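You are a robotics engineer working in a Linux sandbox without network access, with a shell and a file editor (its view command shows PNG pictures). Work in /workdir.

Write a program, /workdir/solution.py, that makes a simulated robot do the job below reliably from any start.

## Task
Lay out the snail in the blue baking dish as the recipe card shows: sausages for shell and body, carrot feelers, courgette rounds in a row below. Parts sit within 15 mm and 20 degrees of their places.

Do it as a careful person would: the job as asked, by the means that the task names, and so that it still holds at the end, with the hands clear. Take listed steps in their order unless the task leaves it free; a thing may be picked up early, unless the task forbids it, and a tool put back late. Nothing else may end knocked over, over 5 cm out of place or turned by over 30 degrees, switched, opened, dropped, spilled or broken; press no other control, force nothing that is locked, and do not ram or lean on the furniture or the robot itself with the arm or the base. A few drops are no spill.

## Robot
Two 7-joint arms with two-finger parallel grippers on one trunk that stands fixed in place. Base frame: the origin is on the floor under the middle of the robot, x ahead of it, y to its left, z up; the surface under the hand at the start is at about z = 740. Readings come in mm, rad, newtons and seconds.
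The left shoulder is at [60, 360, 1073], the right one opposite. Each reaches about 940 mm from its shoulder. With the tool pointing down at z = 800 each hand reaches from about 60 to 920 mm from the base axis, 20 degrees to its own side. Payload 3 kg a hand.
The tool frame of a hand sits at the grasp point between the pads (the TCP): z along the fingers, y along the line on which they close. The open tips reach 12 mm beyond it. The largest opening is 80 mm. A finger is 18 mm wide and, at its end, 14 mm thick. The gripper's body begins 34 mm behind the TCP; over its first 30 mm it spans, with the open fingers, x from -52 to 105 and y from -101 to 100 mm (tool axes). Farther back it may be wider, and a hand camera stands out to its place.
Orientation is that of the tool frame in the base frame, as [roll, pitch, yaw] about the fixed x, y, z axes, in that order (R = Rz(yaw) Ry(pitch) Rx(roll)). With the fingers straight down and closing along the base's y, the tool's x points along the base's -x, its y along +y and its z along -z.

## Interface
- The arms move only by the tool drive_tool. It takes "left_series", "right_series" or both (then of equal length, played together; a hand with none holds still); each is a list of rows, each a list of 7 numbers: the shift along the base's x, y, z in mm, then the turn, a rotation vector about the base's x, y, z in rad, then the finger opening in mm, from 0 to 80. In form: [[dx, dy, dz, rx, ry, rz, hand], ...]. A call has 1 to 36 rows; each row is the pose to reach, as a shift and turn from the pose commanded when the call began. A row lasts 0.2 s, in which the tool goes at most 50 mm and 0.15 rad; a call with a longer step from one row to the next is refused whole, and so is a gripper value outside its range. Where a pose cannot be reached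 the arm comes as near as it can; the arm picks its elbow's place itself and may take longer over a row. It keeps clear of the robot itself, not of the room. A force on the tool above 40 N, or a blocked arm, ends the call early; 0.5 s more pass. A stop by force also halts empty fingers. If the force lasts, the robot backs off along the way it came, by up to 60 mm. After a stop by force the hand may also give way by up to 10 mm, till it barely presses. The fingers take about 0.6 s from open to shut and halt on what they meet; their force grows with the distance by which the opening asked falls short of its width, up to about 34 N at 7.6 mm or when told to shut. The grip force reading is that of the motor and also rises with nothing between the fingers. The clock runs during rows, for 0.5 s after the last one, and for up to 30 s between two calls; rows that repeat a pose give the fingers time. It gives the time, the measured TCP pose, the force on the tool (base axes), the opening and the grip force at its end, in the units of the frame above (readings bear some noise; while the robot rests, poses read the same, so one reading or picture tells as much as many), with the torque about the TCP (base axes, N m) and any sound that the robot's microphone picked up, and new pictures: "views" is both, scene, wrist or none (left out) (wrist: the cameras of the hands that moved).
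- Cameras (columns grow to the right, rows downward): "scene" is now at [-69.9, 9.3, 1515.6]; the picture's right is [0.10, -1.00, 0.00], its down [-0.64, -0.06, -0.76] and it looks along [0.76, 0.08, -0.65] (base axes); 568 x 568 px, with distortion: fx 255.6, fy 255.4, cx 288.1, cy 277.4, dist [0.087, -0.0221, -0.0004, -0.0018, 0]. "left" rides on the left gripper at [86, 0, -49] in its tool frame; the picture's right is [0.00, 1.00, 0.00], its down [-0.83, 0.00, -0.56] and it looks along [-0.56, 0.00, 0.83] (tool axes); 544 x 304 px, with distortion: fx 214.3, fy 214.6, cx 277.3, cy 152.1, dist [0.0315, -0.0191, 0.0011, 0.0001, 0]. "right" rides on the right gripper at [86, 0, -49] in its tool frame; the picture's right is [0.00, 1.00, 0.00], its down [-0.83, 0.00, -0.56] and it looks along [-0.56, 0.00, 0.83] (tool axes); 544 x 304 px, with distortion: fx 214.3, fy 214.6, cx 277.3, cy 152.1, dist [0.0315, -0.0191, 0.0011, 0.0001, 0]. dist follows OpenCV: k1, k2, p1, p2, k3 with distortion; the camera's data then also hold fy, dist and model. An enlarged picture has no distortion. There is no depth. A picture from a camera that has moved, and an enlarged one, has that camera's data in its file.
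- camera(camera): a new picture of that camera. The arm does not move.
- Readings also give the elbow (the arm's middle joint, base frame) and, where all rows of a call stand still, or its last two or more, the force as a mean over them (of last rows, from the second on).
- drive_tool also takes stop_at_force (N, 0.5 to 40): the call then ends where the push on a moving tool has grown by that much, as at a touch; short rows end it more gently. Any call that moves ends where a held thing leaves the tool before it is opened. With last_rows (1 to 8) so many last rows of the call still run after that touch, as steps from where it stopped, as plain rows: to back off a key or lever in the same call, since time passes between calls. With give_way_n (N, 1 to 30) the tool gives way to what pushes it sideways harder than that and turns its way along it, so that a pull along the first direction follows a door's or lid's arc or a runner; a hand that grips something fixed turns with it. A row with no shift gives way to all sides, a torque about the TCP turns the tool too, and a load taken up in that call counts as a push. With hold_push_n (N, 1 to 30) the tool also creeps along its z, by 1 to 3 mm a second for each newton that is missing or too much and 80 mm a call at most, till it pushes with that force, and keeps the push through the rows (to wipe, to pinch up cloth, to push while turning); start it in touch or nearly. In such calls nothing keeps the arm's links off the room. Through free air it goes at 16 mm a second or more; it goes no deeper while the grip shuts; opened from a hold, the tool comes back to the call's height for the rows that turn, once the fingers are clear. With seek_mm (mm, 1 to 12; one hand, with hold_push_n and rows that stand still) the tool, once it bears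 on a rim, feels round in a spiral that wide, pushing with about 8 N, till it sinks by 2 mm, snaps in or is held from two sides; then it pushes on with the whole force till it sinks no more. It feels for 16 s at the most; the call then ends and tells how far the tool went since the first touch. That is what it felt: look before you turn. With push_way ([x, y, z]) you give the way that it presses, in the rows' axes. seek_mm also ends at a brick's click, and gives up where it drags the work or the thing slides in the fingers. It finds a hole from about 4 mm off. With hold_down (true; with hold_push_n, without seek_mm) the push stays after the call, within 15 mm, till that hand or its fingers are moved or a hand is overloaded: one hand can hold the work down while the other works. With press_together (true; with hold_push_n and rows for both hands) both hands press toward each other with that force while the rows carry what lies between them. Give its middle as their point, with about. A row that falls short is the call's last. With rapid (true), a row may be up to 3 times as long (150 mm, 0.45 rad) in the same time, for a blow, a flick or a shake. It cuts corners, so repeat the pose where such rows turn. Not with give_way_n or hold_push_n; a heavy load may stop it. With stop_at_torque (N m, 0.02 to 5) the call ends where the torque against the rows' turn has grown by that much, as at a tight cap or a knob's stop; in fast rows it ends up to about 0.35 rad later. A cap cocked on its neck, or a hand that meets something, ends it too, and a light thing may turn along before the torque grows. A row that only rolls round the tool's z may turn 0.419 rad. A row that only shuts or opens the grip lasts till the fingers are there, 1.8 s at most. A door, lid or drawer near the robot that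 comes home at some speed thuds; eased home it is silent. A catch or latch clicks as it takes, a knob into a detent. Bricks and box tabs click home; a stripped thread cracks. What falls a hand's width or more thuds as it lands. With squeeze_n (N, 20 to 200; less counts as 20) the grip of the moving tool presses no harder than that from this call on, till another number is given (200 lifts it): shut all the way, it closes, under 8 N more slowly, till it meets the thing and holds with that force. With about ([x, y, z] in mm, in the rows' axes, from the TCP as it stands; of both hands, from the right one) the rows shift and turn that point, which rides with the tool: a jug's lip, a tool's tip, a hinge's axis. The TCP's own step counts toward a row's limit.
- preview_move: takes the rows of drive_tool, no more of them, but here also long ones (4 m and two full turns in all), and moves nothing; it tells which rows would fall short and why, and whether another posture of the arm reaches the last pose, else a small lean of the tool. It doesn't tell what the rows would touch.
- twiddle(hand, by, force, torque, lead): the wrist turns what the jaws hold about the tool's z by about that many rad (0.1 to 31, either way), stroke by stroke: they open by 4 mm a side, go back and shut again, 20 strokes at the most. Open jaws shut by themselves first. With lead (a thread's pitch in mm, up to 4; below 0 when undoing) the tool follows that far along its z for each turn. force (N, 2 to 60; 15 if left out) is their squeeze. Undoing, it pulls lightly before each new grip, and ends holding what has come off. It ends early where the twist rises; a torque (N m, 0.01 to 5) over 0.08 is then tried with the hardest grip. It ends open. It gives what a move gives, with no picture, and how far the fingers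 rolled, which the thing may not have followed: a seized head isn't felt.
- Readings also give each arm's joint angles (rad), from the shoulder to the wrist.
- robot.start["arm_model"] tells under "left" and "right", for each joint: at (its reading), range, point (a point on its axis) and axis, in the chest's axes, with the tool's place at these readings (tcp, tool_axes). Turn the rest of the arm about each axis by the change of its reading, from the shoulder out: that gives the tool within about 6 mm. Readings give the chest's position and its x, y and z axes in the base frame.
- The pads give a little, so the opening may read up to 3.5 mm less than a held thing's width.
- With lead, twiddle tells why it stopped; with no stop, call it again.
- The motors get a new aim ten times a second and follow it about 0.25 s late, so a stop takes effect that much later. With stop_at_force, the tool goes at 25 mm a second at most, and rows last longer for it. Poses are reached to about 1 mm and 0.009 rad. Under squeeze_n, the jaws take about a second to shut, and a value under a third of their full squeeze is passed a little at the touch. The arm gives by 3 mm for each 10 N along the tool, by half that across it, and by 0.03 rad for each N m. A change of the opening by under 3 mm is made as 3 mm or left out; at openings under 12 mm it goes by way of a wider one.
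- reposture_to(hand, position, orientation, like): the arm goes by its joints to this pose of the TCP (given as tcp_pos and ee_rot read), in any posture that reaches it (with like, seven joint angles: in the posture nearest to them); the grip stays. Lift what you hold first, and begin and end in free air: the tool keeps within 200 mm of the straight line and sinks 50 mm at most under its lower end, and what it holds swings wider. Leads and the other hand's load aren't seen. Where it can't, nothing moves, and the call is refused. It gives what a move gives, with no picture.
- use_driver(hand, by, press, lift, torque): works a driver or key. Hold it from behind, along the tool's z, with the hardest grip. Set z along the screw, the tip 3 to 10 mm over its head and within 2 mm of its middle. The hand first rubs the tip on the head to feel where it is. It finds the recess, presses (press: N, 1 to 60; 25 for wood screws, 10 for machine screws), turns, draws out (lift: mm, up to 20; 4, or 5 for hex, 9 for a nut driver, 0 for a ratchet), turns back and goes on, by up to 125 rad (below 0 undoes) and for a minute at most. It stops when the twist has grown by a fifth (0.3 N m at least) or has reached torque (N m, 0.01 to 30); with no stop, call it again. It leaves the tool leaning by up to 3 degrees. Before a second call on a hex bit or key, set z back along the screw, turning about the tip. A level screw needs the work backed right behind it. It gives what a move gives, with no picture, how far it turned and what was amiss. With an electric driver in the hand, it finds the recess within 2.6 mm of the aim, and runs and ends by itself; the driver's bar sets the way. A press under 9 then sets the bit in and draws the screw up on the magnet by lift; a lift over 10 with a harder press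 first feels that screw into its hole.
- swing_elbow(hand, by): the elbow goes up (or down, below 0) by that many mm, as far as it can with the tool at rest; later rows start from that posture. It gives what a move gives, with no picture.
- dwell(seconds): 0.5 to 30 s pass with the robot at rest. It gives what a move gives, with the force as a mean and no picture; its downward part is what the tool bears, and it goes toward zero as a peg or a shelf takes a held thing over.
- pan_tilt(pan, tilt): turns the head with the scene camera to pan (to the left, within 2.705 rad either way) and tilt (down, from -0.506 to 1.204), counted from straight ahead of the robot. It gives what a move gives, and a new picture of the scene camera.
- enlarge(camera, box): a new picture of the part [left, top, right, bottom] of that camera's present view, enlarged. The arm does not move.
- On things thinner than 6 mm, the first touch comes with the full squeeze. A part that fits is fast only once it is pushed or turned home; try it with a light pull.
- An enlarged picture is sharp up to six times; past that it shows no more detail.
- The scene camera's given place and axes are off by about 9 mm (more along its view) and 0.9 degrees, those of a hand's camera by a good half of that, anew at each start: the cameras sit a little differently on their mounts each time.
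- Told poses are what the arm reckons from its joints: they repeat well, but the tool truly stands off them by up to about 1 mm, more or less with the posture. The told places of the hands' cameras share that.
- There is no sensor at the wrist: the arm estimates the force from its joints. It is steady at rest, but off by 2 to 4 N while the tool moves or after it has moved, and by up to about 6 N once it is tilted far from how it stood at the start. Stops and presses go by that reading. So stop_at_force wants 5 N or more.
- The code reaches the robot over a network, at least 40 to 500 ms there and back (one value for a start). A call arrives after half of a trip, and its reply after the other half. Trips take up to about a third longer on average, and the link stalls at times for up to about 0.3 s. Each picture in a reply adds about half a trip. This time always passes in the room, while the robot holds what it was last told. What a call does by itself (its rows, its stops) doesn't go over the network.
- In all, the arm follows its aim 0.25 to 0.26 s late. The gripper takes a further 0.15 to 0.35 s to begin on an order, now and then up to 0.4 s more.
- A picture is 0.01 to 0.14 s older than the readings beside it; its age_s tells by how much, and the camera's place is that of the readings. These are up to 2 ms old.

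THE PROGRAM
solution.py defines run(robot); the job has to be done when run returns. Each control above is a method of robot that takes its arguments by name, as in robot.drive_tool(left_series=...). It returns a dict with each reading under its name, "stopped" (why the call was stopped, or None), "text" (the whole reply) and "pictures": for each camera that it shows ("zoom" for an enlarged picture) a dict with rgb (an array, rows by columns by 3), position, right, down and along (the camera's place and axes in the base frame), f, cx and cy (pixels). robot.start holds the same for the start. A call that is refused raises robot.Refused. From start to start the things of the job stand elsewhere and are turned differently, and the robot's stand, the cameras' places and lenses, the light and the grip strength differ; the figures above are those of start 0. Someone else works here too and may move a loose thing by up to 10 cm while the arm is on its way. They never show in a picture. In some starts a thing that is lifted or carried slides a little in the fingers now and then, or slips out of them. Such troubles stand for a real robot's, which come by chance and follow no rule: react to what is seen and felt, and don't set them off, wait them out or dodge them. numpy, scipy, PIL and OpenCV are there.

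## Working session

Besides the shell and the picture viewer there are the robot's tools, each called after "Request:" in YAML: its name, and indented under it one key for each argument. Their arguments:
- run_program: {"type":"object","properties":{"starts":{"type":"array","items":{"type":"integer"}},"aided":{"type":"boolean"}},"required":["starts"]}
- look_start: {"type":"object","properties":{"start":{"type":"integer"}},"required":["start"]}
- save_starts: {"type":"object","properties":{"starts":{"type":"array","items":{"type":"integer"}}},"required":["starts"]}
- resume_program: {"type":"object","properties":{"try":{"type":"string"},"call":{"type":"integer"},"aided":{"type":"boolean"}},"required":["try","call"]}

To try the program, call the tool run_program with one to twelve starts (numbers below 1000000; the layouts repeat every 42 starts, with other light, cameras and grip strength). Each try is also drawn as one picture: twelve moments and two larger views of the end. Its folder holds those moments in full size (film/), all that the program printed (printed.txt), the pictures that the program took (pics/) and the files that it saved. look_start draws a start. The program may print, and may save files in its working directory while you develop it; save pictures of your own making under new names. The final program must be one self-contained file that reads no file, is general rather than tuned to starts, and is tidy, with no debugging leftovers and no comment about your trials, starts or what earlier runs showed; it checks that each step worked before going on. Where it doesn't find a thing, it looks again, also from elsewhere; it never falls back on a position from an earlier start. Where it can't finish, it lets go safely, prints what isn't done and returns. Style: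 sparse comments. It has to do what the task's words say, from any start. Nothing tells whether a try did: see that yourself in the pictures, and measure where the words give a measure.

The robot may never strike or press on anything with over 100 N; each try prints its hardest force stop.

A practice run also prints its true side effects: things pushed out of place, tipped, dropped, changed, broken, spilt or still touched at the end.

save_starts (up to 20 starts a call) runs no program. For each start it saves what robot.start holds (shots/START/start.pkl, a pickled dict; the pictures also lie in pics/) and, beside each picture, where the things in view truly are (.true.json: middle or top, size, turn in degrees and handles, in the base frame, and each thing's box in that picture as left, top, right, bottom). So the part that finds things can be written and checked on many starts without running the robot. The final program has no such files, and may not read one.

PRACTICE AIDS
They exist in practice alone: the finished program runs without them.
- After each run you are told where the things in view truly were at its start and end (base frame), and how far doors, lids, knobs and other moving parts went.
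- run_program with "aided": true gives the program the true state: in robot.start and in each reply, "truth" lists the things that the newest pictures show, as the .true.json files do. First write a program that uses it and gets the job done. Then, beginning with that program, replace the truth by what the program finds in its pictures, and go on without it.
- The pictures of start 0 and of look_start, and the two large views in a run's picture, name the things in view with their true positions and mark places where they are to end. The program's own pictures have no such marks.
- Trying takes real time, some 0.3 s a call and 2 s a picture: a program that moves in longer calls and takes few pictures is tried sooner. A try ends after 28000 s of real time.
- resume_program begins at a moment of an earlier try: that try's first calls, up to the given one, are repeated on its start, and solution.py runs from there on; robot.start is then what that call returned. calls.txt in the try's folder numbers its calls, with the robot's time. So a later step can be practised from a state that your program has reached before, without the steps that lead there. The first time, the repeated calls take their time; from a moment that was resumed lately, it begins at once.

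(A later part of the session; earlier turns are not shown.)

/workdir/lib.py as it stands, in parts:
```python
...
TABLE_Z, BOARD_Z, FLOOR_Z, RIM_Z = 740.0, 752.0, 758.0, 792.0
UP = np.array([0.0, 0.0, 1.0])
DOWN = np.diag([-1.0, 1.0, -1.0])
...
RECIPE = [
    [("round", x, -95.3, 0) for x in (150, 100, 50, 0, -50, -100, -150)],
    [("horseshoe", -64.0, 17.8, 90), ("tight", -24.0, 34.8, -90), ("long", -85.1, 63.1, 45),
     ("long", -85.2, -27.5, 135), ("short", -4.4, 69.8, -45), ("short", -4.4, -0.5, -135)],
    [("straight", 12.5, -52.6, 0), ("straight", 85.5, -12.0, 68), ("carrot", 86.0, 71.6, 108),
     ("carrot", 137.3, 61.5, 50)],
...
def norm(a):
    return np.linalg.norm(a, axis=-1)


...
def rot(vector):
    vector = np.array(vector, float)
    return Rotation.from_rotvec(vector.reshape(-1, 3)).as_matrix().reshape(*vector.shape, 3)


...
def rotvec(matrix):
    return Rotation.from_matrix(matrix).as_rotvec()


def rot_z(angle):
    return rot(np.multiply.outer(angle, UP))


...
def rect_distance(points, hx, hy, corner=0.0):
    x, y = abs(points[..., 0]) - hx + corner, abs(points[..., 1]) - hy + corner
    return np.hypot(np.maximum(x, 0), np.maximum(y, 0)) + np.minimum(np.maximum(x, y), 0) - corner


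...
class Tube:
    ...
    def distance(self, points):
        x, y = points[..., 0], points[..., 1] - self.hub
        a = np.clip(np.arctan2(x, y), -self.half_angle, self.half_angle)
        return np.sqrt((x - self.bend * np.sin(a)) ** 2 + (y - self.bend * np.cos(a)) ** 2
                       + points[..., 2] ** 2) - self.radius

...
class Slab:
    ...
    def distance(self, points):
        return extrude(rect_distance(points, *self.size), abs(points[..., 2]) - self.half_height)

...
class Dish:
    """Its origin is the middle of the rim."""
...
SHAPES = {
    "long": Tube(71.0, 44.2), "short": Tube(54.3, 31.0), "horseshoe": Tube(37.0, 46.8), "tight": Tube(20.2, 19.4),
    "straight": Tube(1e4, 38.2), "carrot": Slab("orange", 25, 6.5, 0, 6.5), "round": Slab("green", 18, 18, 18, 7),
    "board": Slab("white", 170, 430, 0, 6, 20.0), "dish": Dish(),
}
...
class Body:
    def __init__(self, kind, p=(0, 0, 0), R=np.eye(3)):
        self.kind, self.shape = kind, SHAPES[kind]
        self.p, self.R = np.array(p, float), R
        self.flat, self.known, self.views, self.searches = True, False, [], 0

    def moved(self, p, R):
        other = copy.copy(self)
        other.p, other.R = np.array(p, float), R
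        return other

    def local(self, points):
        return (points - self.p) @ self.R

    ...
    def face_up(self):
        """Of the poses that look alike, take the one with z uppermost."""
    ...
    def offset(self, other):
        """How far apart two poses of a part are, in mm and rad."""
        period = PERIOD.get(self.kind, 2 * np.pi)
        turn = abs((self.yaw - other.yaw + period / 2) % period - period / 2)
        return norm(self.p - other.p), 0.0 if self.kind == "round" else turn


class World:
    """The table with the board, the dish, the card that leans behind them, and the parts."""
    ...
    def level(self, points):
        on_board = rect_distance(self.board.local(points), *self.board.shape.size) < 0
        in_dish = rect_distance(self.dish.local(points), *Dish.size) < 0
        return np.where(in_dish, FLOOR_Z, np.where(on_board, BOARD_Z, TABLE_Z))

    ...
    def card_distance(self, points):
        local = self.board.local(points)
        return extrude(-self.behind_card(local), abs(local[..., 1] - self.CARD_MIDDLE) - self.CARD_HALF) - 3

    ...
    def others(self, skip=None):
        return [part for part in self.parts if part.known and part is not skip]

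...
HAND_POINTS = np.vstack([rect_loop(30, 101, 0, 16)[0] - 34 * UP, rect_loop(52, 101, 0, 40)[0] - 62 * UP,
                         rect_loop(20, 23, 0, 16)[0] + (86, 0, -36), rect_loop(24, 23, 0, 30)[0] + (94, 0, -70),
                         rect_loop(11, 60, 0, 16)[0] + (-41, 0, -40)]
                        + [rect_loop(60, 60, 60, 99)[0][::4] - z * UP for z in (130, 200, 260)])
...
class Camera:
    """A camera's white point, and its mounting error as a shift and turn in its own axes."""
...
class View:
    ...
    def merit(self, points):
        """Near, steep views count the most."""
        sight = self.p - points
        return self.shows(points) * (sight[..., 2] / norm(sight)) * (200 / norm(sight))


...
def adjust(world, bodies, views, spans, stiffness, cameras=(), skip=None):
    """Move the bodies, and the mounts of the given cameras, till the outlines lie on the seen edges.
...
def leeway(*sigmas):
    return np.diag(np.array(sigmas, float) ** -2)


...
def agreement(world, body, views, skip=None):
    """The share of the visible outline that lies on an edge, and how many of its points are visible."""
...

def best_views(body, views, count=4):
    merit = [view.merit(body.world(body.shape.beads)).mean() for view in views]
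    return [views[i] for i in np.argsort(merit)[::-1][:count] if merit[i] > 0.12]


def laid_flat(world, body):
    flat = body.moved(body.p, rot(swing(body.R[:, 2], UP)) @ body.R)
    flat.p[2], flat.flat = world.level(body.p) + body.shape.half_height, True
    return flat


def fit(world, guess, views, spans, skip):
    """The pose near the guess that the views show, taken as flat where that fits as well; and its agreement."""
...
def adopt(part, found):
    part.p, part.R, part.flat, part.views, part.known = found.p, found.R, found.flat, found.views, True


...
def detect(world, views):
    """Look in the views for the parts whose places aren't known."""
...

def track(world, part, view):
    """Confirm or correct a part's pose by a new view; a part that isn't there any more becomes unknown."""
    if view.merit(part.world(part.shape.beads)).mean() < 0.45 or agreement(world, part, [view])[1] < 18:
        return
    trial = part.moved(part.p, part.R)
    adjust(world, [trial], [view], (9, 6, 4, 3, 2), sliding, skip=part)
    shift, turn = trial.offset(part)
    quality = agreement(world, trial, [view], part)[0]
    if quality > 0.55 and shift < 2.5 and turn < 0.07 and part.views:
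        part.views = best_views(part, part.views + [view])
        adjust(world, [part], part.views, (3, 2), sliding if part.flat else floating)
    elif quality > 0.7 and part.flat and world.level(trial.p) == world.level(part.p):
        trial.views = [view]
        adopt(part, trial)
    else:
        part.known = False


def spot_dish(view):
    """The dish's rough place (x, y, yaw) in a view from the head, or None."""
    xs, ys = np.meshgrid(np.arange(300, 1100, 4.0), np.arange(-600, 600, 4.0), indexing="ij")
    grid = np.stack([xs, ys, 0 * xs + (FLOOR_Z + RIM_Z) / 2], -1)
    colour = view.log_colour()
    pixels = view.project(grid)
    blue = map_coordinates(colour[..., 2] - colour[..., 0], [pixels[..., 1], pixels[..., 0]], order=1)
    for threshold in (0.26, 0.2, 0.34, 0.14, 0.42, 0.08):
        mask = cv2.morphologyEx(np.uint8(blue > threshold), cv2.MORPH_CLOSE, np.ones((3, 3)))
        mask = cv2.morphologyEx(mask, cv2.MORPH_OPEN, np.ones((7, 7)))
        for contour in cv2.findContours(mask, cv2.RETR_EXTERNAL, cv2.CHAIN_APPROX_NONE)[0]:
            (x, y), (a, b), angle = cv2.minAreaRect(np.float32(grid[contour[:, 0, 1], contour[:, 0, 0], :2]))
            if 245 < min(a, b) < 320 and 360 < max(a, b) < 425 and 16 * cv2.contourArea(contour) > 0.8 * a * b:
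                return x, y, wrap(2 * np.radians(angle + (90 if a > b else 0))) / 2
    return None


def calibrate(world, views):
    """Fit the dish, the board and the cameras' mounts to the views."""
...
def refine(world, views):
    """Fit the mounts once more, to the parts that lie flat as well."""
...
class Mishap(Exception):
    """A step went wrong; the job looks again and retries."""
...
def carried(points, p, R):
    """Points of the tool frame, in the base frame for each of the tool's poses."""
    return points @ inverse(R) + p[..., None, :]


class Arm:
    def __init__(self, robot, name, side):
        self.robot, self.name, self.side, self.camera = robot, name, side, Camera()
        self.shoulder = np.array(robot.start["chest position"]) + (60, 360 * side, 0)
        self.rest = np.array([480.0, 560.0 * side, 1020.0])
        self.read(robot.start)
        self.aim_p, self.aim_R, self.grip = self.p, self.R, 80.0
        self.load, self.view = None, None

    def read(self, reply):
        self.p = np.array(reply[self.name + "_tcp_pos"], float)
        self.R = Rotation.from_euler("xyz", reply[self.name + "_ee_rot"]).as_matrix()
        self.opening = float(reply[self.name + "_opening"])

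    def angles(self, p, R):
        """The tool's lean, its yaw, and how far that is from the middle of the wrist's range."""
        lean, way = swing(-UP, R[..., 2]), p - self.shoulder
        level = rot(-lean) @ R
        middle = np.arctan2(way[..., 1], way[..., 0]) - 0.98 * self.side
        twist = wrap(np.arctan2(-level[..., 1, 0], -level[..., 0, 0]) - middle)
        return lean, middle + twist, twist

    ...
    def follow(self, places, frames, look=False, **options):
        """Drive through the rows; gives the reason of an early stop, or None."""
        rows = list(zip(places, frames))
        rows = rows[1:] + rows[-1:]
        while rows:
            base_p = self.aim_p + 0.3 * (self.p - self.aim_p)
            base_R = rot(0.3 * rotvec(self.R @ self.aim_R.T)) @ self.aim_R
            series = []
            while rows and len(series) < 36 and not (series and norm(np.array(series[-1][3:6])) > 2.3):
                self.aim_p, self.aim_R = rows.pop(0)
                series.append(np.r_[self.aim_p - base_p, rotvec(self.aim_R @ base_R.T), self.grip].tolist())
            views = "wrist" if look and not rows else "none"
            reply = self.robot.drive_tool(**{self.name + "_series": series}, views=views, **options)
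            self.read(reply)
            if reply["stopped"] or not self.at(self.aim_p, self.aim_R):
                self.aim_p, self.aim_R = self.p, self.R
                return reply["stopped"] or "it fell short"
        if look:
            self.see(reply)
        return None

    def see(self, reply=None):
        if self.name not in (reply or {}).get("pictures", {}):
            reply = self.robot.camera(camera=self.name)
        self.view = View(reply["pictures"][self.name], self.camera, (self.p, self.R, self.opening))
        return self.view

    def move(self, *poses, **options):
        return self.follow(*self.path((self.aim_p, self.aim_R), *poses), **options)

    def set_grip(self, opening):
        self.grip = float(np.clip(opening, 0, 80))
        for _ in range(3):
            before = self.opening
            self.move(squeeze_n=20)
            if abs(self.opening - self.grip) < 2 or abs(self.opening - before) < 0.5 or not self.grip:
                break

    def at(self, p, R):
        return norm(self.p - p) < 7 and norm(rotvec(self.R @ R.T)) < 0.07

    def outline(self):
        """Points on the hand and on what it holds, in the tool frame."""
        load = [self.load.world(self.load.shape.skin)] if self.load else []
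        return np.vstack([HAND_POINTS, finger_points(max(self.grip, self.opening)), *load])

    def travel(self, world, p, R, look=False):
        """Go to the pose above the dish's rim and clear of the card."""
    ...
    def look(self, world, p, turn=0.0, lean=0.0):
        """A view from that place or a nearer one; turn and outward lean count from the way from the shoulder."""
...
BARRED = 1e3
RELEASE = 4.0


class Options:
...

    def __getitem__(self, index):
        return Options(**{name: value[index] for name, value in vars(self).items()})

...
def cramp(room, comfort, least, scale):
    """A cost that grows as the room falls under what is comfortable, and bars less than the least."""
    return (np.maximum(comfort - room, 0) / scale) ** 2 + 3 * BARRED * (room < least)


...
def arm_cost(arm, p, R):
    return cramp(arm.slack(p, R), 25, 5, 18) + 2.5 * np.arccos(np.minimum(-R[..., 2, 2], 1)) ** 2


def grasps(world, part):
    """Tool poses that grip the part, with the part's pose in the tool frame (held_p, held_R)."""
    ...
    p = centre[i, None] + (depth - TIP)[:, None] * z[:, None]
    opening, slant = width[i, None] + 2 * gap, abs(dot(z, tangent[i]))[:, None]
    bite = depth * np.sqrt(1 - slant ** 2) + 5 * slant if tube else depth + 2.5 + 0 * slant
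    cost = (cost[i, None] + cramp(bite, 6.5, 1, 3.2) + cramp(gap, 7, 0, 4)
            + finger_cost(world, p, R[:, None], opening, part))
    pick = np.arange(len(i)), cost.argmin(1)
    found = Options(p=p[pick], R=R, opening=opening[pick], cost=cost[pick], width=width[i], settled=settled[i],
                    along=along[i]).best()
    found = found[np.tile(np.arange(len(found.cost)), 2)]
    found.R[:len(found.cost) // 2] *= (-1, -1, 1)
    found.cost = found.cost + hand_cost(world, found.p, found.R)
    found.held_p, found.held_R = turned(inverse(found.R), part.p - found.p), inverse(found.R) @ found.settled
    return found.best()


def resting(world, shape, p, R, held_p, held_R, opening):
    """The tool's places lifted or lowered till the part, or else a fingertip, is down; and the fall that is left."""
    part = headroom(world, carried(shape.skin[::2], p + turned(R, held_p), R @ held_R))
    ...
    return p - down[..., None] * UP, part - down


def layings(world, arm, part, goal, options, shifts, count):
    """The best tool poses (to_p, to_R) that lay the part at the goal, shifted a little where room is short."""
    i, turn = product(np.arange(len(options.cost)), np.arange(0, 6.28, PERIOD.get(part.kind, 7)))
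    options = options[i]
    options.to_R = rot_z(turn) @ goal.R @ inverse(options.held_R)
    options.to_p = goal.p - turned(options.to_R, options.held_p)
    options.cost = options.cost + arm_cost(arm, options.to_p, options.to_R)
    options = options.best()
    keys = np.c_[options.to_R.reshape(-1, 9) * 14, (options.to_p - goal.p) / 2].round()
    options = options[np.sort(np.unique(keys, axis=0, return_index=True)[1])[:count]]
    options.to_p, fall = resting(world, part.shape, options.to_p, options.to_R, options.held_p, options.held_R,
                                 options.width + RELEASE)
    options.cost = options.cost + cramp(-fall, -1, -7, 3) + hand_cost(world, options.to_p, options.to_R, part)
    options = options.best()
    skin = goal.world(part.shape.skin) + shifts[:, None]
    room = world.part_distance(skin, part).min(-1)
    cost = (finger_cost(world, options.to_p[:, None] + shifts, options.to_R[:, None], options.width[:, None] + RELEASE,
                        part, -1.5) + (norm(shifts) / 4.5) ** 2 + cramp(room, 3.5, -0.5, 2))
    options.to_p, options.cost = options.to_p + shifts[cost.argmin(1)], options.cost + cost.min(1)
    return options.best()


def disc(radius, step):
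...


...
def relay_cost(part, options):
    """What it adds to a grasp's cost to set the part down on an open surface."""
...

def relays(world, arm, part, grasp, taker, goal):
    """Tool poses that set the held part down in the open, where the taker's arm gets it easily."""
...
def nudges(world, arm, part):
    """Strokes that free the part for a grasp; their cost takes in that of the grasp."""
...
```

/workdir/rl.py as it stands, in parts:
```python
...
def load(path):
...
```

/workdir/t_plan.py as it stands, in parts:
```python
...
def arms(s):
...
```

View /workdir/start0/pics/000_scene.png

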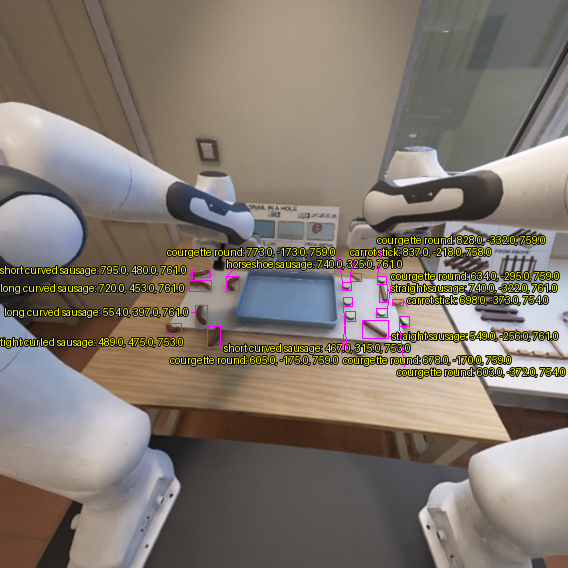

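```bash
cd /workdir && python - <<'EOF'
import re
p='src/b_vision.py'; s=open(p).read()
a=s.index('def track(world, part, view):'); b=s.index('def spot_dish(view):')
s=s[:a]+'''def track(world, part, views):
    """Confirm or correct a part's pose by new views; False if they show that it isn't there."""
    views = best_views(part, views, least=0.45)
    if agreement(world, part, views)[1] < 18:
        return True
    trial = part.moved(part.p, part.R)
    adjust(world, [trial], views, (9, 6, 4, 3, 2), sliding, skip=part)
    shift, turn = trial.offset(part)
    quality = agreement(world, trial, views, part)[0]
    if quality > 0.55 and shift < 2.5 and turn < 0.07 and part.views:
        part.views = views + best_views(part, part.views, max(4 - len(views), 0))
        adjust(world, [part], part.views, (3, 2), sliding if part.flat else floating)
    elif quality > 0.7 and part.flat and world.level(trial.p) == world.level(part.p):
        trial.views = views
        adopt(part, trial)
    else:
        return False
    return True


def review(world, views):
    """Bring the parts up to date with new views."""
    for part in world.others():
        part.known = track(world, part, views)
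    for part in world.parts:
        if not part.known and best_views(part, views):
            found, quality = fit(world, part, best_views(part, views), (12, 9, 6, 4, 3, 2), part)
            if quality > 0.75:
                adopt(part, found)
    if len(world.others()) < len(world.parts):
        detect(world, views)


def fit_held(world, part, view):
    """Correct the pose of a part between the fingers; False if the view doesn't bear it out."""
    axes = np.kron(np.eye(2), view.tool[1])
    stiffness, best = axes @ leeway(8, 0.7, 4, 0.08, 0.3, 0.06) @ axes.T, (0.5, None)
    for pitch in (0, 0.35, -0.35):
        turn = rot(pitch * view.tool[1][:, 1])
        trial = part.moved(view.tool[0] + turn @ (part.p - view.tool[0]), turn @ part.R)
        adjust(world, [trial], [view], (9, 6, 4, 3, 2), lambda body: stiffness, skip=part)
        quality, total = agreement(world, trial, [view], part)
        if total >= 10 and quality > best[0] + 0.05:
            best = quality, trial
        if best[0] > 0.75:
            break
    if best[1]:
        part.p, part.R = best[1].p, best[1].R
    return bool(best[1])


'''+s[b:]
s=s.replace('''def best_views(body, views, count=4):''','''def best_views(body, views, count=4, least=0.12):''').replace("if merit[i] > 0.12]","if merit[i] > least]")
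open(p,'w').write(s)

p='src/c_arm.py'; s=open(p).read()
s=s.replace('''        rows = rows[1:] + rows[-1:]
''','''        gripping = not self.load and abs(self.opening - self.grip) > 3 and len(rows) > 1
        rows = rows[1:] + rows[-1:] * max(1, gripping * (7 - len(rows)))
''')
s=s.replace('''        self.load, self.view = None, None
''','''        self.load, self.hold, self.view = None, None, None
''')
s=s.replace('''        load = [self.load.world(self.load.shape.skin)] if self.load else []
''','''        load = [carried(self.load.shape.skin, self.hold.held_p[0], self.hold.held_R[0])] if self.load else []
''')
open(p,'w').write(s)

p='src/d_plan.py'; s=open(p).read()
s=s.replace('''    def __getitem__(self, index):''','''    def __len__(self):
        return self.cost.size

    def __getitem__(self, index):''')
s=s.replace("len(options.cost)","len(options)").replace("len(found.cost)","len(found)")
s=s.replace("RELEASE = 4.0\n","RELEASE, HOVER = 4.0, 50.0\n")
open(p,'w').write(s)
EOF
cat > src/e_job.py <<'EOF'


# ---------------------------------------------------------------- the job

# Where a hand looks from: ahead of, outward of and above the board's middle; the tool's turn and lean.
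SURVEY = [(-60, 20, 184, 1.2, 0), (-70, 60, 254, 0.3, 0), (-30, 130, 254, -1.3, 0), (-200, 290, 214, 0, -0.2),
          (-10, 330, 184, 0, 0), (-50, 420, 184, -1.3, 0), (80, 370, 184, -2.8, 0.25)]
SLOTS = [slot for step in RECIPE for slot in step]


class Job:
    def __init__(self, robot):
        self.robot, self.world, self.dish_moved = robot, None, False
        self.arms = [Arm(robot, "left", 1), Arm(robot, "right", -1)]
        self.laid, self.tries, self.last = {}, dict.fromkeys(SLOTS, 0), None

    def park(self, arm):
        if arm.at(arm.rest, DOWN):
            return
        if self.world:
            arm.travel(self.world, arm.rest, DOWN)
        elif arm.move((arm.rest, DOWN)):
            raise Mishap(f"the {arm.name} hand can't move aside")

    def use(self, arm):
        self.park(self.arms[arm is self.arms[0]])

    def nearest_arm(self, p):
        return min(self.arms, key=lambda arm: norm(arm.shoulder - p))

    # ------------------------------------------------------------ looking

    def find_dish(self):
        for arm in self.arms:
            self.park(arm)
        for pan, tilt in ((None, None), (0.0, 0.8), (0.3, 0.65), (-0.3, 0.65), (0.0, 0.5)):
            reply = self.robot.camera(camera="scene") if pan is None else self.robot.pan_tilt(pan=pan, tilt=tilt)
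            place = spot_dish(View(reply["pictures"]["scene"], Camera()))
            if place:
                return place
        raise Mishap("the blue dish isn't in sight")

    def survey(self, stations=SURVEY, twist=0.0):
        views = []
        for arm in sorted(self.arms, key=lambda arm: arm.at(arm.rest, DOWN)):
            self.use(arm)
            for ahead, outward, above, turn, lean in stations:
                p = self.world.board.world(np.array([ahead, arm.side * outward, above], float))
                views.append(arm.look(self.world, p, turn + twist, lean))
        return views

    def begin(self):
        self.world = world = World(*self.find_dish())
        views = self.survey()
        calibrate(world, views)
        if agreement(world, world.dish, views)[0] < 0.6:
            raise Mishap("the dish isn't where it seemed to be")
        detect(world, views)
        refine(world, views)

    def follow_dish(self):
        """Find the dish anew; what lies in it has gone with it."""
        world, old = self.world, self.world.dish
        x, y, yaw = self.find_dish()
        world.dish = old.moved((x, y, old.p[2]), rot_z(yaw))
        views = self.survey(SURVEY[:3])
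        adjust(world, [world.dish], views, (30, 20, 12, 8, 5, 3, 2), sliding)
        for part in world.others():
            if rect_distance(old.local(part.p), *Dish.size) < 0:
                part.p, part.R = world.dish.world(old.local(part.p)), world.dish.R @ old.R.T @ part.R
                part.views = []
        review(world, views)
        self.dish_moved = False

    def look_round(self, p):
        arm = self.nearest_arm(p)
        self.use(arm)
        return [arm.look(self.world, np.array([p[0], p[1], z]), turn) for z, turn in ((880, 0.9), (930, -0.3), (880, -1.5))]

    def locate(self):
        """Find what is missing: first round the place where it was, then everywhere."""
        if self.dish_moved:
            self.follow_dish()
        for part in self.world.parts:
            if not part.known and part.searches < 3:
                if part.p.any():
                    review(self.world, self.look_round(part.p))
                if not part.known:
                    review(self.world, self.survey(twist=0.35 * (part.searches + 1)))
                    for other in self.world.parts:
                        other.searches += 1
        for part in self.world.others():
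            part.searches = 0

    def check_dish(self, view):
        quality, total = agreement(self.world, self.world.dish, [view])
        debug(f"   dish {quality:.2f}/{total}")
        if total >= 20 and quality < 0.3:
            self.dish_moved = True
            raise Mishap("the dish seems to have moved")

    def check_parts(self, view):
        """Track the parts in a new view; whether all of them lie as they were thought to."""
        still = True
        for part in self.world.others():
            before = part.moved(part.p, part.R)
            part.known = track(self.world, part, [view])
            shift, turn = part.offset(before)
            if not part.known or shift > 1.5: debug(f"   track {part.kind} {before.p} known {part.known} {shift:.1f} {turn:.2f}")
            still &= part.known and shift < 4 and turn < 0.12
        return still

    # ------------------------------------------------------------ handling

    def approach(self, arm, part, p, R, opening):
        """Hover, look once more, and go down to the pose by feel; gives the shift that the look called for."""
        self.use(arm)
        arm.grip, before = float(np.clip(opening, 0, 80)), part.moved(part.p, part.R)
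        arm.travel(self.world, p - HOVER * R[:, 2], R, look=True)
        self.check_dish(arm.view)
        if not self.check_parts(arm.view):
            raise Mishap("something has moved")
        shift = part.world(before.local(p)) - p
        if abs(arm.opening - arm.grip) > 2:
            arm.set_grip(arm.grip)
        hover = p + shift - HOVER * R[:, 2], R
        if arm.move(hover, (p + shift, R), stop_at_force=8) and norm(arm.p - p - shift) > 3:
            debug("   stop at", arm.p, "for", p + shift)
            arm.move(hover)
            part.known = False
            raise Mishap(f"the fingers met something above the {part.kind}")
        return shift

    def withdraw(self, arm):
        back = arm.aim_p - 32 * arm.aim_R[:, 2]
        if arm.move((back, arm.aim_R), (back + 40 * UP, arm.aim_R), look=True):
            arm.see()

    def pick(self, arm, part, grasp):
        self.approach(arm, part, grasp.p, grasp.R, grasp.opening)
        arm.set_grip(0)
        debug(f"   opening {arm.opening:.1f} for {grasp.width:.1f}")
        if not 0.6 * grasp.width - 1 < arm.opening < grasp.width + 4:
            arm.set_grip(grasp.opening)
            self.withdraw(arm)
            part.known = False
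            raise Mishap(f"the fingers didn't shut on the {part.kind}")
        arm.load, arm.hold, part.views = part, grasp[None], []
        arm.hold.cost = np.zeros(1)

    def reach(self, arm, options):
        """The grasps that this arm can get to."""
        options = options[:]
        hover = carried(HAND_POINTS, options.p - HOVER * options.R[..., 2], options.R)
        options.cost = (options.cost + arm_cost(arm, options.p, options.R) + 0.3 * arm.at(arm.rest, DOWN)
                        + cramp(self.world.card_distance(hover).min(-1), 12, 4, 7)
                        + 0.04 * abs(arm.angles(options.p, options.R)[1] - arm.angles(arm.p, arm.R)[1]))
        return options.best()

    def plan(self, part, goal):
        """Ways to move the part, cheapest first: cost, arm, grasp, and whether it goes straight to the goal."""
        plans, every = [], grasps(self.world, part)
        for arm in self.arms:
            options = self.reach(arm, every)
            if not options:
                continue
            direct = goal and layings(self.world, arm, part, goal, options, disc(6, 3), 300)
            if direct:
                plans.append((direct.cost[0], arm, direct[0], True))
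            options.cost = options.cost + relay_cost(part, options) + 2.5 + 3 * part.relays
            options = options.best()
            if options:
                plans.append((options.cost[0], arm, options[0], False))
        return sorted(plans, key=lambda plan: plan[0])

    def relay(self, arm, goal):
        """Where to set the held part down in the open, best placed for going on to the goal."""
        world, part = self.world, arm.load
        options = relays(world, arm, part, arm.hold, self.nearest_arm(goal.p) if goal else arm, goal)
        if not options:
            raise Mishap(f"there is no room for the {part.kind}")
        if goal:
            keys = np.c_[options.to_R[:, :2, 0] * 1.5, options.to_p[:, :2] / 90].round()
            options = options[np.sort(np.unique(keys, axis=0, return_index=True)[1])[:6]]
            pose = part.p, part.R
            for k in range(len(options)):
                self.release_at(part, options.to_p[k], options.to_R[k], arm.hold)
                options.cost[k] += min([plan[0] for plan in self.plan(part, goal) if plan[3]] + [30])
            part.p, part.R = pose
            debug("   relay costs", options.cost)
        return options.best()[0]

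    def release_at(self, part, p, R, hold):
        part.p, part.R = p + R @ hold.held_p[0], R @ hold.held_R[0]
        part.face_up()
        adopt(part, laid_flat(self.world, part))

    def carry(self, arm, goal, direct):
        """Lay the held part at the goal, or else in the open."""
        world, part, hold = self.world, arm.load, arm.hold
        aims = direct and layings(world, arm, part, goal, hold, disc(8, 2), 50)
        aim = aims[0] if aims else self.relay(arm, goal)
        arm.travel(world, aim.to_p + HOVER * UP, aim.to_R, look=True)
        part.p, part.R = arm.p + arm.R @ hold.held_p[0], arm.R @ hold.held_R[0]
        seen = fit_held(world, part, arm.view)
        debug(f"   held {seen} {agreement(world, part, [arm.view])[0]:.2f}", (part.p - arm.p) @ arm.R - hold.held_p[0], np.degrees(rotvec(arm.R.T @ part.R @ hold.held_R[0].T)), arm.opening)
        if arm.opening < 4:
            raise Mishap(f"the {part.kind} has slipped out")
        hold.held_p, hold.held_R = ((part.p - arm.p) @ arm.R)[None], (arm.R.T @ part.R)[None]
        if not self.dish_moved:
            self.check_dish(arm.view)
        if aims:
            aims = layings(world, arm, part, goal, hold, disc(8, 2), 50)
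            if not aims:
                return self.carry(arm, goal, False)
            p, R = aims.to_p[0], aims.to_R[0]
            debug(f"   aim cost {aims.cost[0]:.1f} shift", p + R @ hold.held_p[0] - goal.p)
        else:
            R = aim.to_R
            p = resting(world, part.shape, aim.to_p, R, hold.held_p[0], hold.held_R[0], aim.width)[0]
        if norm(p + HOVER * UP - arm.p) > 15 or norm(rotvec(R @ arm.R.T)) > 0.15:
            arm.travel(world, p + HOVER * UP, R)
        stop = arm.move((p + HOVER * UP, R), (p - 0.8 * UP, R), stop_at_force=6)
        if stop: debug("   set-down stop", arm.p - p, stop)
        if stop and (arm.p[2] > p[2] + 9 or arm.opening < 4):
            raise Mishap(f"the {part.kind} didn't come down")
        self.let_go(arm, RELEASE if aims else 14)
        self.check_parts(arm.view)

    def let_go(self, arm, gap):
        self.release_at(arm.load, arm.p, arm.R, arm.hold)
        arm.load, width = None, min(arm.hold.width[0], arm.opening + 3.5)
        arm.set_grip(max(width, arm.opening + 1) + gap)
        self.withdraw(arm)

    def nudge(self, arm, part, stroke):
        shift = self.approach(arm, part, stroke.p, stroke.R, 0)
        arm.move((stroke.to_p + shift, stroke.R), stop_at_force=12)
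        arm.move((arm.aim_p - 4 * stroke.way, stroke.R))
        self.withdraw(arm)
        part.p, part.R, part.known = stroke.result.p, stroke.result.R, False

    def shift(self, parts, goal):
        """Bring one of the parts to the goal or nearer to that end; with no goal, out of the way."""
        best = None
        for part in parts:
            plans = self.plan(part, goal)
            if plans and (not best or plans[0][0] < best[0] - 1):
                best = *plans[0], part
            if best and best[0] < 2:
                break
        if not best or best[0] > 9:
            part = best[4] if best else parts[0]
            arm = self.nearest_arm(part.p)
            now = self.reach(arm, grasps(self.world, part)).cost.min(initial=BARRED)
            strokes = now > 6 and nudges(self.world, arm, part)
            if strokes and strokes.cost[0] < now - 2:
                debug(f"  nudge {part.kind} {part.p} now {now:.1f} then {strokes.cost[0]:.1f}")
                self.last = part
                return self.nudge(arm, part, strokes[0])
            if not best:
                raise Mishap(f"the {part.kind} can't be gripped")
        cost, arm, grasp, direct, part = best
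        debug(f"  {arm.name} takes {part.kind} {part.p} tilt {np.degrees(part.tilt):.0f} cost {cost:.1f} direct {direct} lean {np.degrees(np.arccos(-grasp.R[2, 2])):.0f}")
        self.last = part
        self.pick(arm, part, grasp)
        part.relays += not direct
        self.carry(arm, goal, direct)

    def recover(self):
        """Get the hands empty and off the work."""
        for arm in self.arms:
            for _ in range(3):
                if not arm.load:
                    break
                arm.set_grip(0)
                if arm.opening < 4:
                    self.release_at(arm.load, arm.p, arm.R, arm.hold)
                    arm.load.known, arm.load = False, None
                    break
                try:
                    if self.dish_moved:
                        self.follow_dish()
                    self.carry(arm, None, False)
                except (Mishap, self.robot.Refused) as trouble:
                    print(f"Trouble: {trouble}.")
            if arm.load:
                arm.move((np.array([*arm.p[:2], TABLE_Z]), arm.R), stop_at_force=6)
                part = arm.load
                self.let_go(arm, 14)
                part.known = False

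    # ------------------------------------------------------------ the recipe

    def in_place(self, part, slot, strict=False):
        shift, turn = part.offset(self.world.goal(slot))
        return part.known and part.tilt < 0.2 and shift < (9 if strict else 13) and turn < np.radians(11 if strict else 17)

    def fill(self, slot):
        while self.tries[slot] < 14:
            try:
                self.locate()
                world, goal = self.world, self.world.goal(slot)
                self.laid.pop(slot, None)
                free = [part for part in world.others() if part not in self.laid.values()]
                parts = sorted((part for part in free if part.kind == goal.kind),
                               key=lambda part: norm(part.p - goal.p) - 300 * (part is self.last) * (norm(part.p - goal.p) > 30) - 1000 * (norm(part.p - goal.p) < 30))
                if not parts:
                    return
                if self.in_place(parts[0], slot, strict=self.tries[slot] < 4):
                    self.laid[slot] = parts[0]
                    return
                self.tries[slot] += 1
                debug(f"{slot} try {self.tries[slot]}")
                if norm(parts[0].p - goal.p) < 30 or parts[0] is self.last:
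                    parts = parts[:1]
                skin = goal.world(goal.shape.skin)
                blockers = [part for part in free if part is not parts[0] and part.distance(skin).min() < 14]
                self.shift(blockers or parts[:3], None if blockers else goal)
            except (Mishap, self.robot.Refused) as trouble:
                print(f"Trouble: {trouble}.")
                self.tries[slot] += 0.5
                self.recover()

    def missing(self):
        return [slot for slot in SLOTS if slot not in self.laid or not self.in_place(self.laid[slot], slot)]

    def inspect(self):
        views = self.survey(SURVEY[:3])
        for view in views:
            self.check_dish(view)
        for part in self.world.others():
            chosen = best_views(part, views, least=0.4)
            if len(chosen) > 1:
                found, quality = fit(self.world, part, chosen, (6, 4, 3, 2), part)
                adopt(part, found)
                part.known = quality > 0.55
        self.locate()

    def work(self):
        for _ in range(3):
            try:
                self.begin()
                break
            except (Mishap, self.robot.Refused) as trouble:
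                print(f"Trouble: {trouble}.")
        else:
            return
        for _ in range(3):
            for step in RECIPE:
                for slot in step + step:
                    self.fill(slot)
            try:
                self.inspect()
                if not self.missing():
                    return
            except (Mishap, self.robot.Refused) as trouble:
                print(f"Trouble: {trouble}.")


def run(robot):
    job = Job(robot)
    try:
        job.work()
    finally:
        job.recover()
        for arm in job.arms:
            try:
                job.park(arm)
            except (Mishap, robot.Refused) as trouble:
                print(f"Trouble: {trouble}.")
    for slot, part in job.laid.items(): debug(slot, part.p, part.p - job.world.goal(slot).p, f"{np.degrees(part.offset(job.world.goal(slot))[1]):.0f}")
    for kind, right, above, _ in job.missing():
        print(f"Not done: the {kind} {right:.0f} mm right of and {above:.0f} mm above the dish's middle.")
    if not job.missing():
        print("The snail is laid out.")
EOF
sed -i 's/self.flat, self.known, self.views, self.searches = True, False, \[\], 0/self.flat, self.known, self.views, self.searches, self.relays = True, False, [], 0, 0/' src/a_geom.py
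cat > src/z_dev.py <<'EOF'


# ---- dev recorder
import pickle as _pk, time as _time, traceback as _tb
np.set_printoptions(suppress=True, precision=1, linewidth=200)
_lines, _recs = [], []


def debug(*a):
    _lines.append(f"[{len(_recs[-1].log) - 1 if _recs else 0}] " + " ".join(str(x) for x in a))


_print = print


def print(*a):
    debug("!!", *a)
    _print(*a)


class _Rec:
    def __init__(s, robot):
        s.r, s.start, s.Refused, s.log = robot, robot.start, robot.Refused, []
        s.keep("start", {}, robot.start)

    def keep(s, name, kw, rep):
        rep = dict(rep)
        rep["pictures"] = {k: dict(c, rgb=cv2.imencode(".png", c["rgb"])[1]) for k, c in (rep.get("pictures") or {}).items()}
        s.log.append((name, kw, rep))

    def __getattr__(s, name):
        def call(**kw):
            rep = getattr(s.r, name)(**kw)
            s.keep(name, kw, rep)
            return rep
        return call


_run = run


def run(robot):
    rec = _Rec(robot)
    _recs.append(rec)
    del _lines[:]
    t0, c0 = _time.time(), _time.process_time()
    try:
        _run(rec)
    except Exception:
        print(_tb.format_exc())
    finally:
        debug(f"real {_time.time() - t0:.0f} s, cpu {_time.process_time() - c0:.0f} s")
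        _pk.dump(rec.log, open("log.pkl", "wb"))
        open("debug.txt", "w").write("\n".join(_lines) + "\n")
EOF
cat > build.sh <<'EOF'
#!/bin/sh
cat src/[a-d]_*.py > lib.py
cat src/[a-e]_*.py src/z_dev.py > solution.py
python -m pyflakes solution.py 2>/dev/null; python -c "import solution"
EOF
chmod +x build.sh; ./build.sh
cat > replay.py <<'EOF'
"""Replay a log against the current solution; when the log ends or diverges, a kinematic stand-in without pictures stops the run."""
import sys, rl, numpy as np, solution as S
class End(BaseException): pass
class Refused(Exception): pass
class Robot:
    Refused=Refused
    def __init__(s,path,loose=False): s.L=rl.load(path); s.start=s.L[0][2]; s.i=0; s.loose=loose; s.log=[0]
    def __getattr__(s,name):
        def call(**kw):
            s.i+=1
            if s.i>=len(s.L): raise End('log ended')
            n,k,rep=s.L[s.i]
            if n!=name or set(k)!=set(kw): raise End(f'diverged at {s.i}: {n} {list(k)} vs {name} {list(kw)}')
            for key in k:
                if 'series' in key and not s.loose and abs(np.array(k[key][-1])-kw[key][-1]).max()>3: raise End(f'diverged at {s.i}: {np.array(k[key][-1])} vs {np.array(kw[key][-1])}')
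            s.log.append(0)
            return rep
        return call
def replay(path,stop=None,loose=False):
    r=Robot(path,loose)
    if stop: r.L=r.L[:stop+1]
    S._recs.append(r); del S._lines[:]
    job=S.Job(r)
    try: job.work()
    except End as e: print(e)
    return job
if __name__=='__main__':
    job=replay(sys.argv[1],int(sys.argv[2]) if len(sys.argv)>2 else None)
    print('\n'.join(S._lines[-30:]))
EOF
python - <<'EOF'
# dry test of the job's planning on a saved world with a perfect stand-in robot
import pickle,time,numpy as np,solution as S,sys
sys.modules['lib']=S
w=pickle.load(open('tmp/w0.pkl','rb'))
for p in w.parts: p.shape=S.SHAPES[p.kind]; p.relays=0
class R: pass
r=R(); r.start=pickle.load(open('shots/0/start.pkl','rb'))
job=S.Job(r); job.world=w
for slot in (S.SLOTS[0],S.SLOTS[6],S.SLOTS[9]):
    part=[p for p in w.parts if p.kind==slot[0]][0]; goal=w.goal(slot)
    t=time.time(); plans=job.plan(part,goal); print([(round(p[0],1),p[1].name,p[3]) for p in plans],time.time()-t)
    _,arm,grasp,_=[p for p in plans if not p[3]][0]
    arm.load,arm.hold=part,grasp[None]; arm.hold.cost=np.zeros(1); pose=part.p,part.R
    t=time.time(); aim=job.relay(arm,goal); print(aim.to_p,aim.cost,time.time()-t,S._lines[-1]); arm.load=None
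EOF
```

```text
[(np.float64(0.8), 'right', True), (np.float64(0.8), 'left', True), (np.float64(2.5), 'right', False), (np.float64(2.5), 'left', False)] 0.7347798347473145
[ 691.2 -251.1  766.9] 1.4506799738494878 4.2694127559661865 [0]    relay costs [1.5 1.5 1.5 1.5 1.5 1.5]
[(np.float64(0.8), 'right', True), (np.float64(0.8), 'left', True), (np.float64(2.5), 'right', False), (np.float64(2.5), 'left', False)] 0.5832314491271973
[630.9 -51.2 772.9] 1.4950838576366685 3.2660083770751953 [0]    relay costs [1.5 1.5 1.5 1.5 1.5 1.5]
[(np.float64(0.0), 'left', True), (np.float64(2.5), 'left', False), (np.float64(6.0), 'right', False), (np.float64(7.4), 'right', True)] 0.4997556209564209
[670.6 195.2 772.9] 0.5336689536849225 2.867276906967163 [0]    relay costs [0.5 0.5 0.5 0.5 0.5 0.5]
```

Request:
run_program:
  starts: [0]

```text
start 0: the program ran to its end; ended at 577 s after 170 calls; force stops 0; side effects: none; picture: runs/014_start0/film.png
truly, at the start (base frame, mm): tight curled sausage middle [489.0, 475.0, 753.0], turned 84.0 degrees; horseshoe sausage middle [740.0, 325.0, 761.0], turned 0.0 degrees; short curved sausage middle [467.0, 315.0, 753.0], turned 172.0 degrees; short curved sausage middle [795.0, 480.0, 761.0], turned 120.0 degrees; long curved sausage middle [720.0, 453.0, 761.0], turned -104.0 degrees; long curved sausage middle [554.0, 397.0, 761.0], turned 28.0 degrees; straight sausage middle [549.0, -256.0, 761.0], turned -130.0 degrees; straight sausage middle [740.0, -322.0, 761.0], turned 0.0 degrees; carrot stick middle [698.0, -373.0, 754.0], turned 127.0 degrees; carrot stick middle [837.0, -218.0, 758.0], turned 41.0 degrees; courgette round middle [773.0, -173.0, 759.0], turned -42.0 degrees; courgette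 round middle [634.0, -295.0, 759.0], turned 100.0 degrees; courgette round middle [678.0, -170.0, 759.0], turned 95.0 degrees; courgette round middle [828.0, -332.0, 759.0], turned 49.0 degrees; courgette round middle [605.0, -175.0, 759.0], turned 110.0 degrees; courgette round middle [603.0, -372.0, 754.0], turned -147.0 degrees
truly, at the end (base frame, mm): tight curled sausage middle [704.0, 99.0, 767.0], turned 178.0 degrees; horseshoe sausage middle [686.0, 135.0, 767.0], turned 4.0 degrees; short curved sausage middle [663.0, 79.0, 770.0], turned 136.0 degrees; short curved sausage middle [743.0, 76.0, 767.0], turned -133.0 degrees; long curved sausage middle [737.0, 160.0, 767.0], turned -42.0 degrees; long curved sausage middle [637.0, 157.0, 767.0], turned 43.0 degrees; straight sausage middle [618.0, 58.0, 767.0], turned -90.0 degrees; straight sausage middle [658.0, -16.0, 767.0], turned -23.0 degrees; carrot stick middle [730.0, -66.0, 764.0], turned 140.0 degrees; carrot stick middle [741.0, -16.0, 764.0], turned 18.0 degrees; courgette round middle [579.0, 72.0, 765.0], turned -135.0 degrees; courgette round middle [578.0, 124.0, 765.0], turned 126.0 degrees; courgette round middle [578.0, -27.0, 765.0], turned -150.0 degrees; courgette round middle [581.0, 216.0, 765.0], turned -161.0 degrees; courgette round middle [578.0, -76.0, 765.0], turned -140.0 degrees; courgette round middle [570.0, 172.0, 765.0], turned 91.0 degrees
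The snail is laid out.
```

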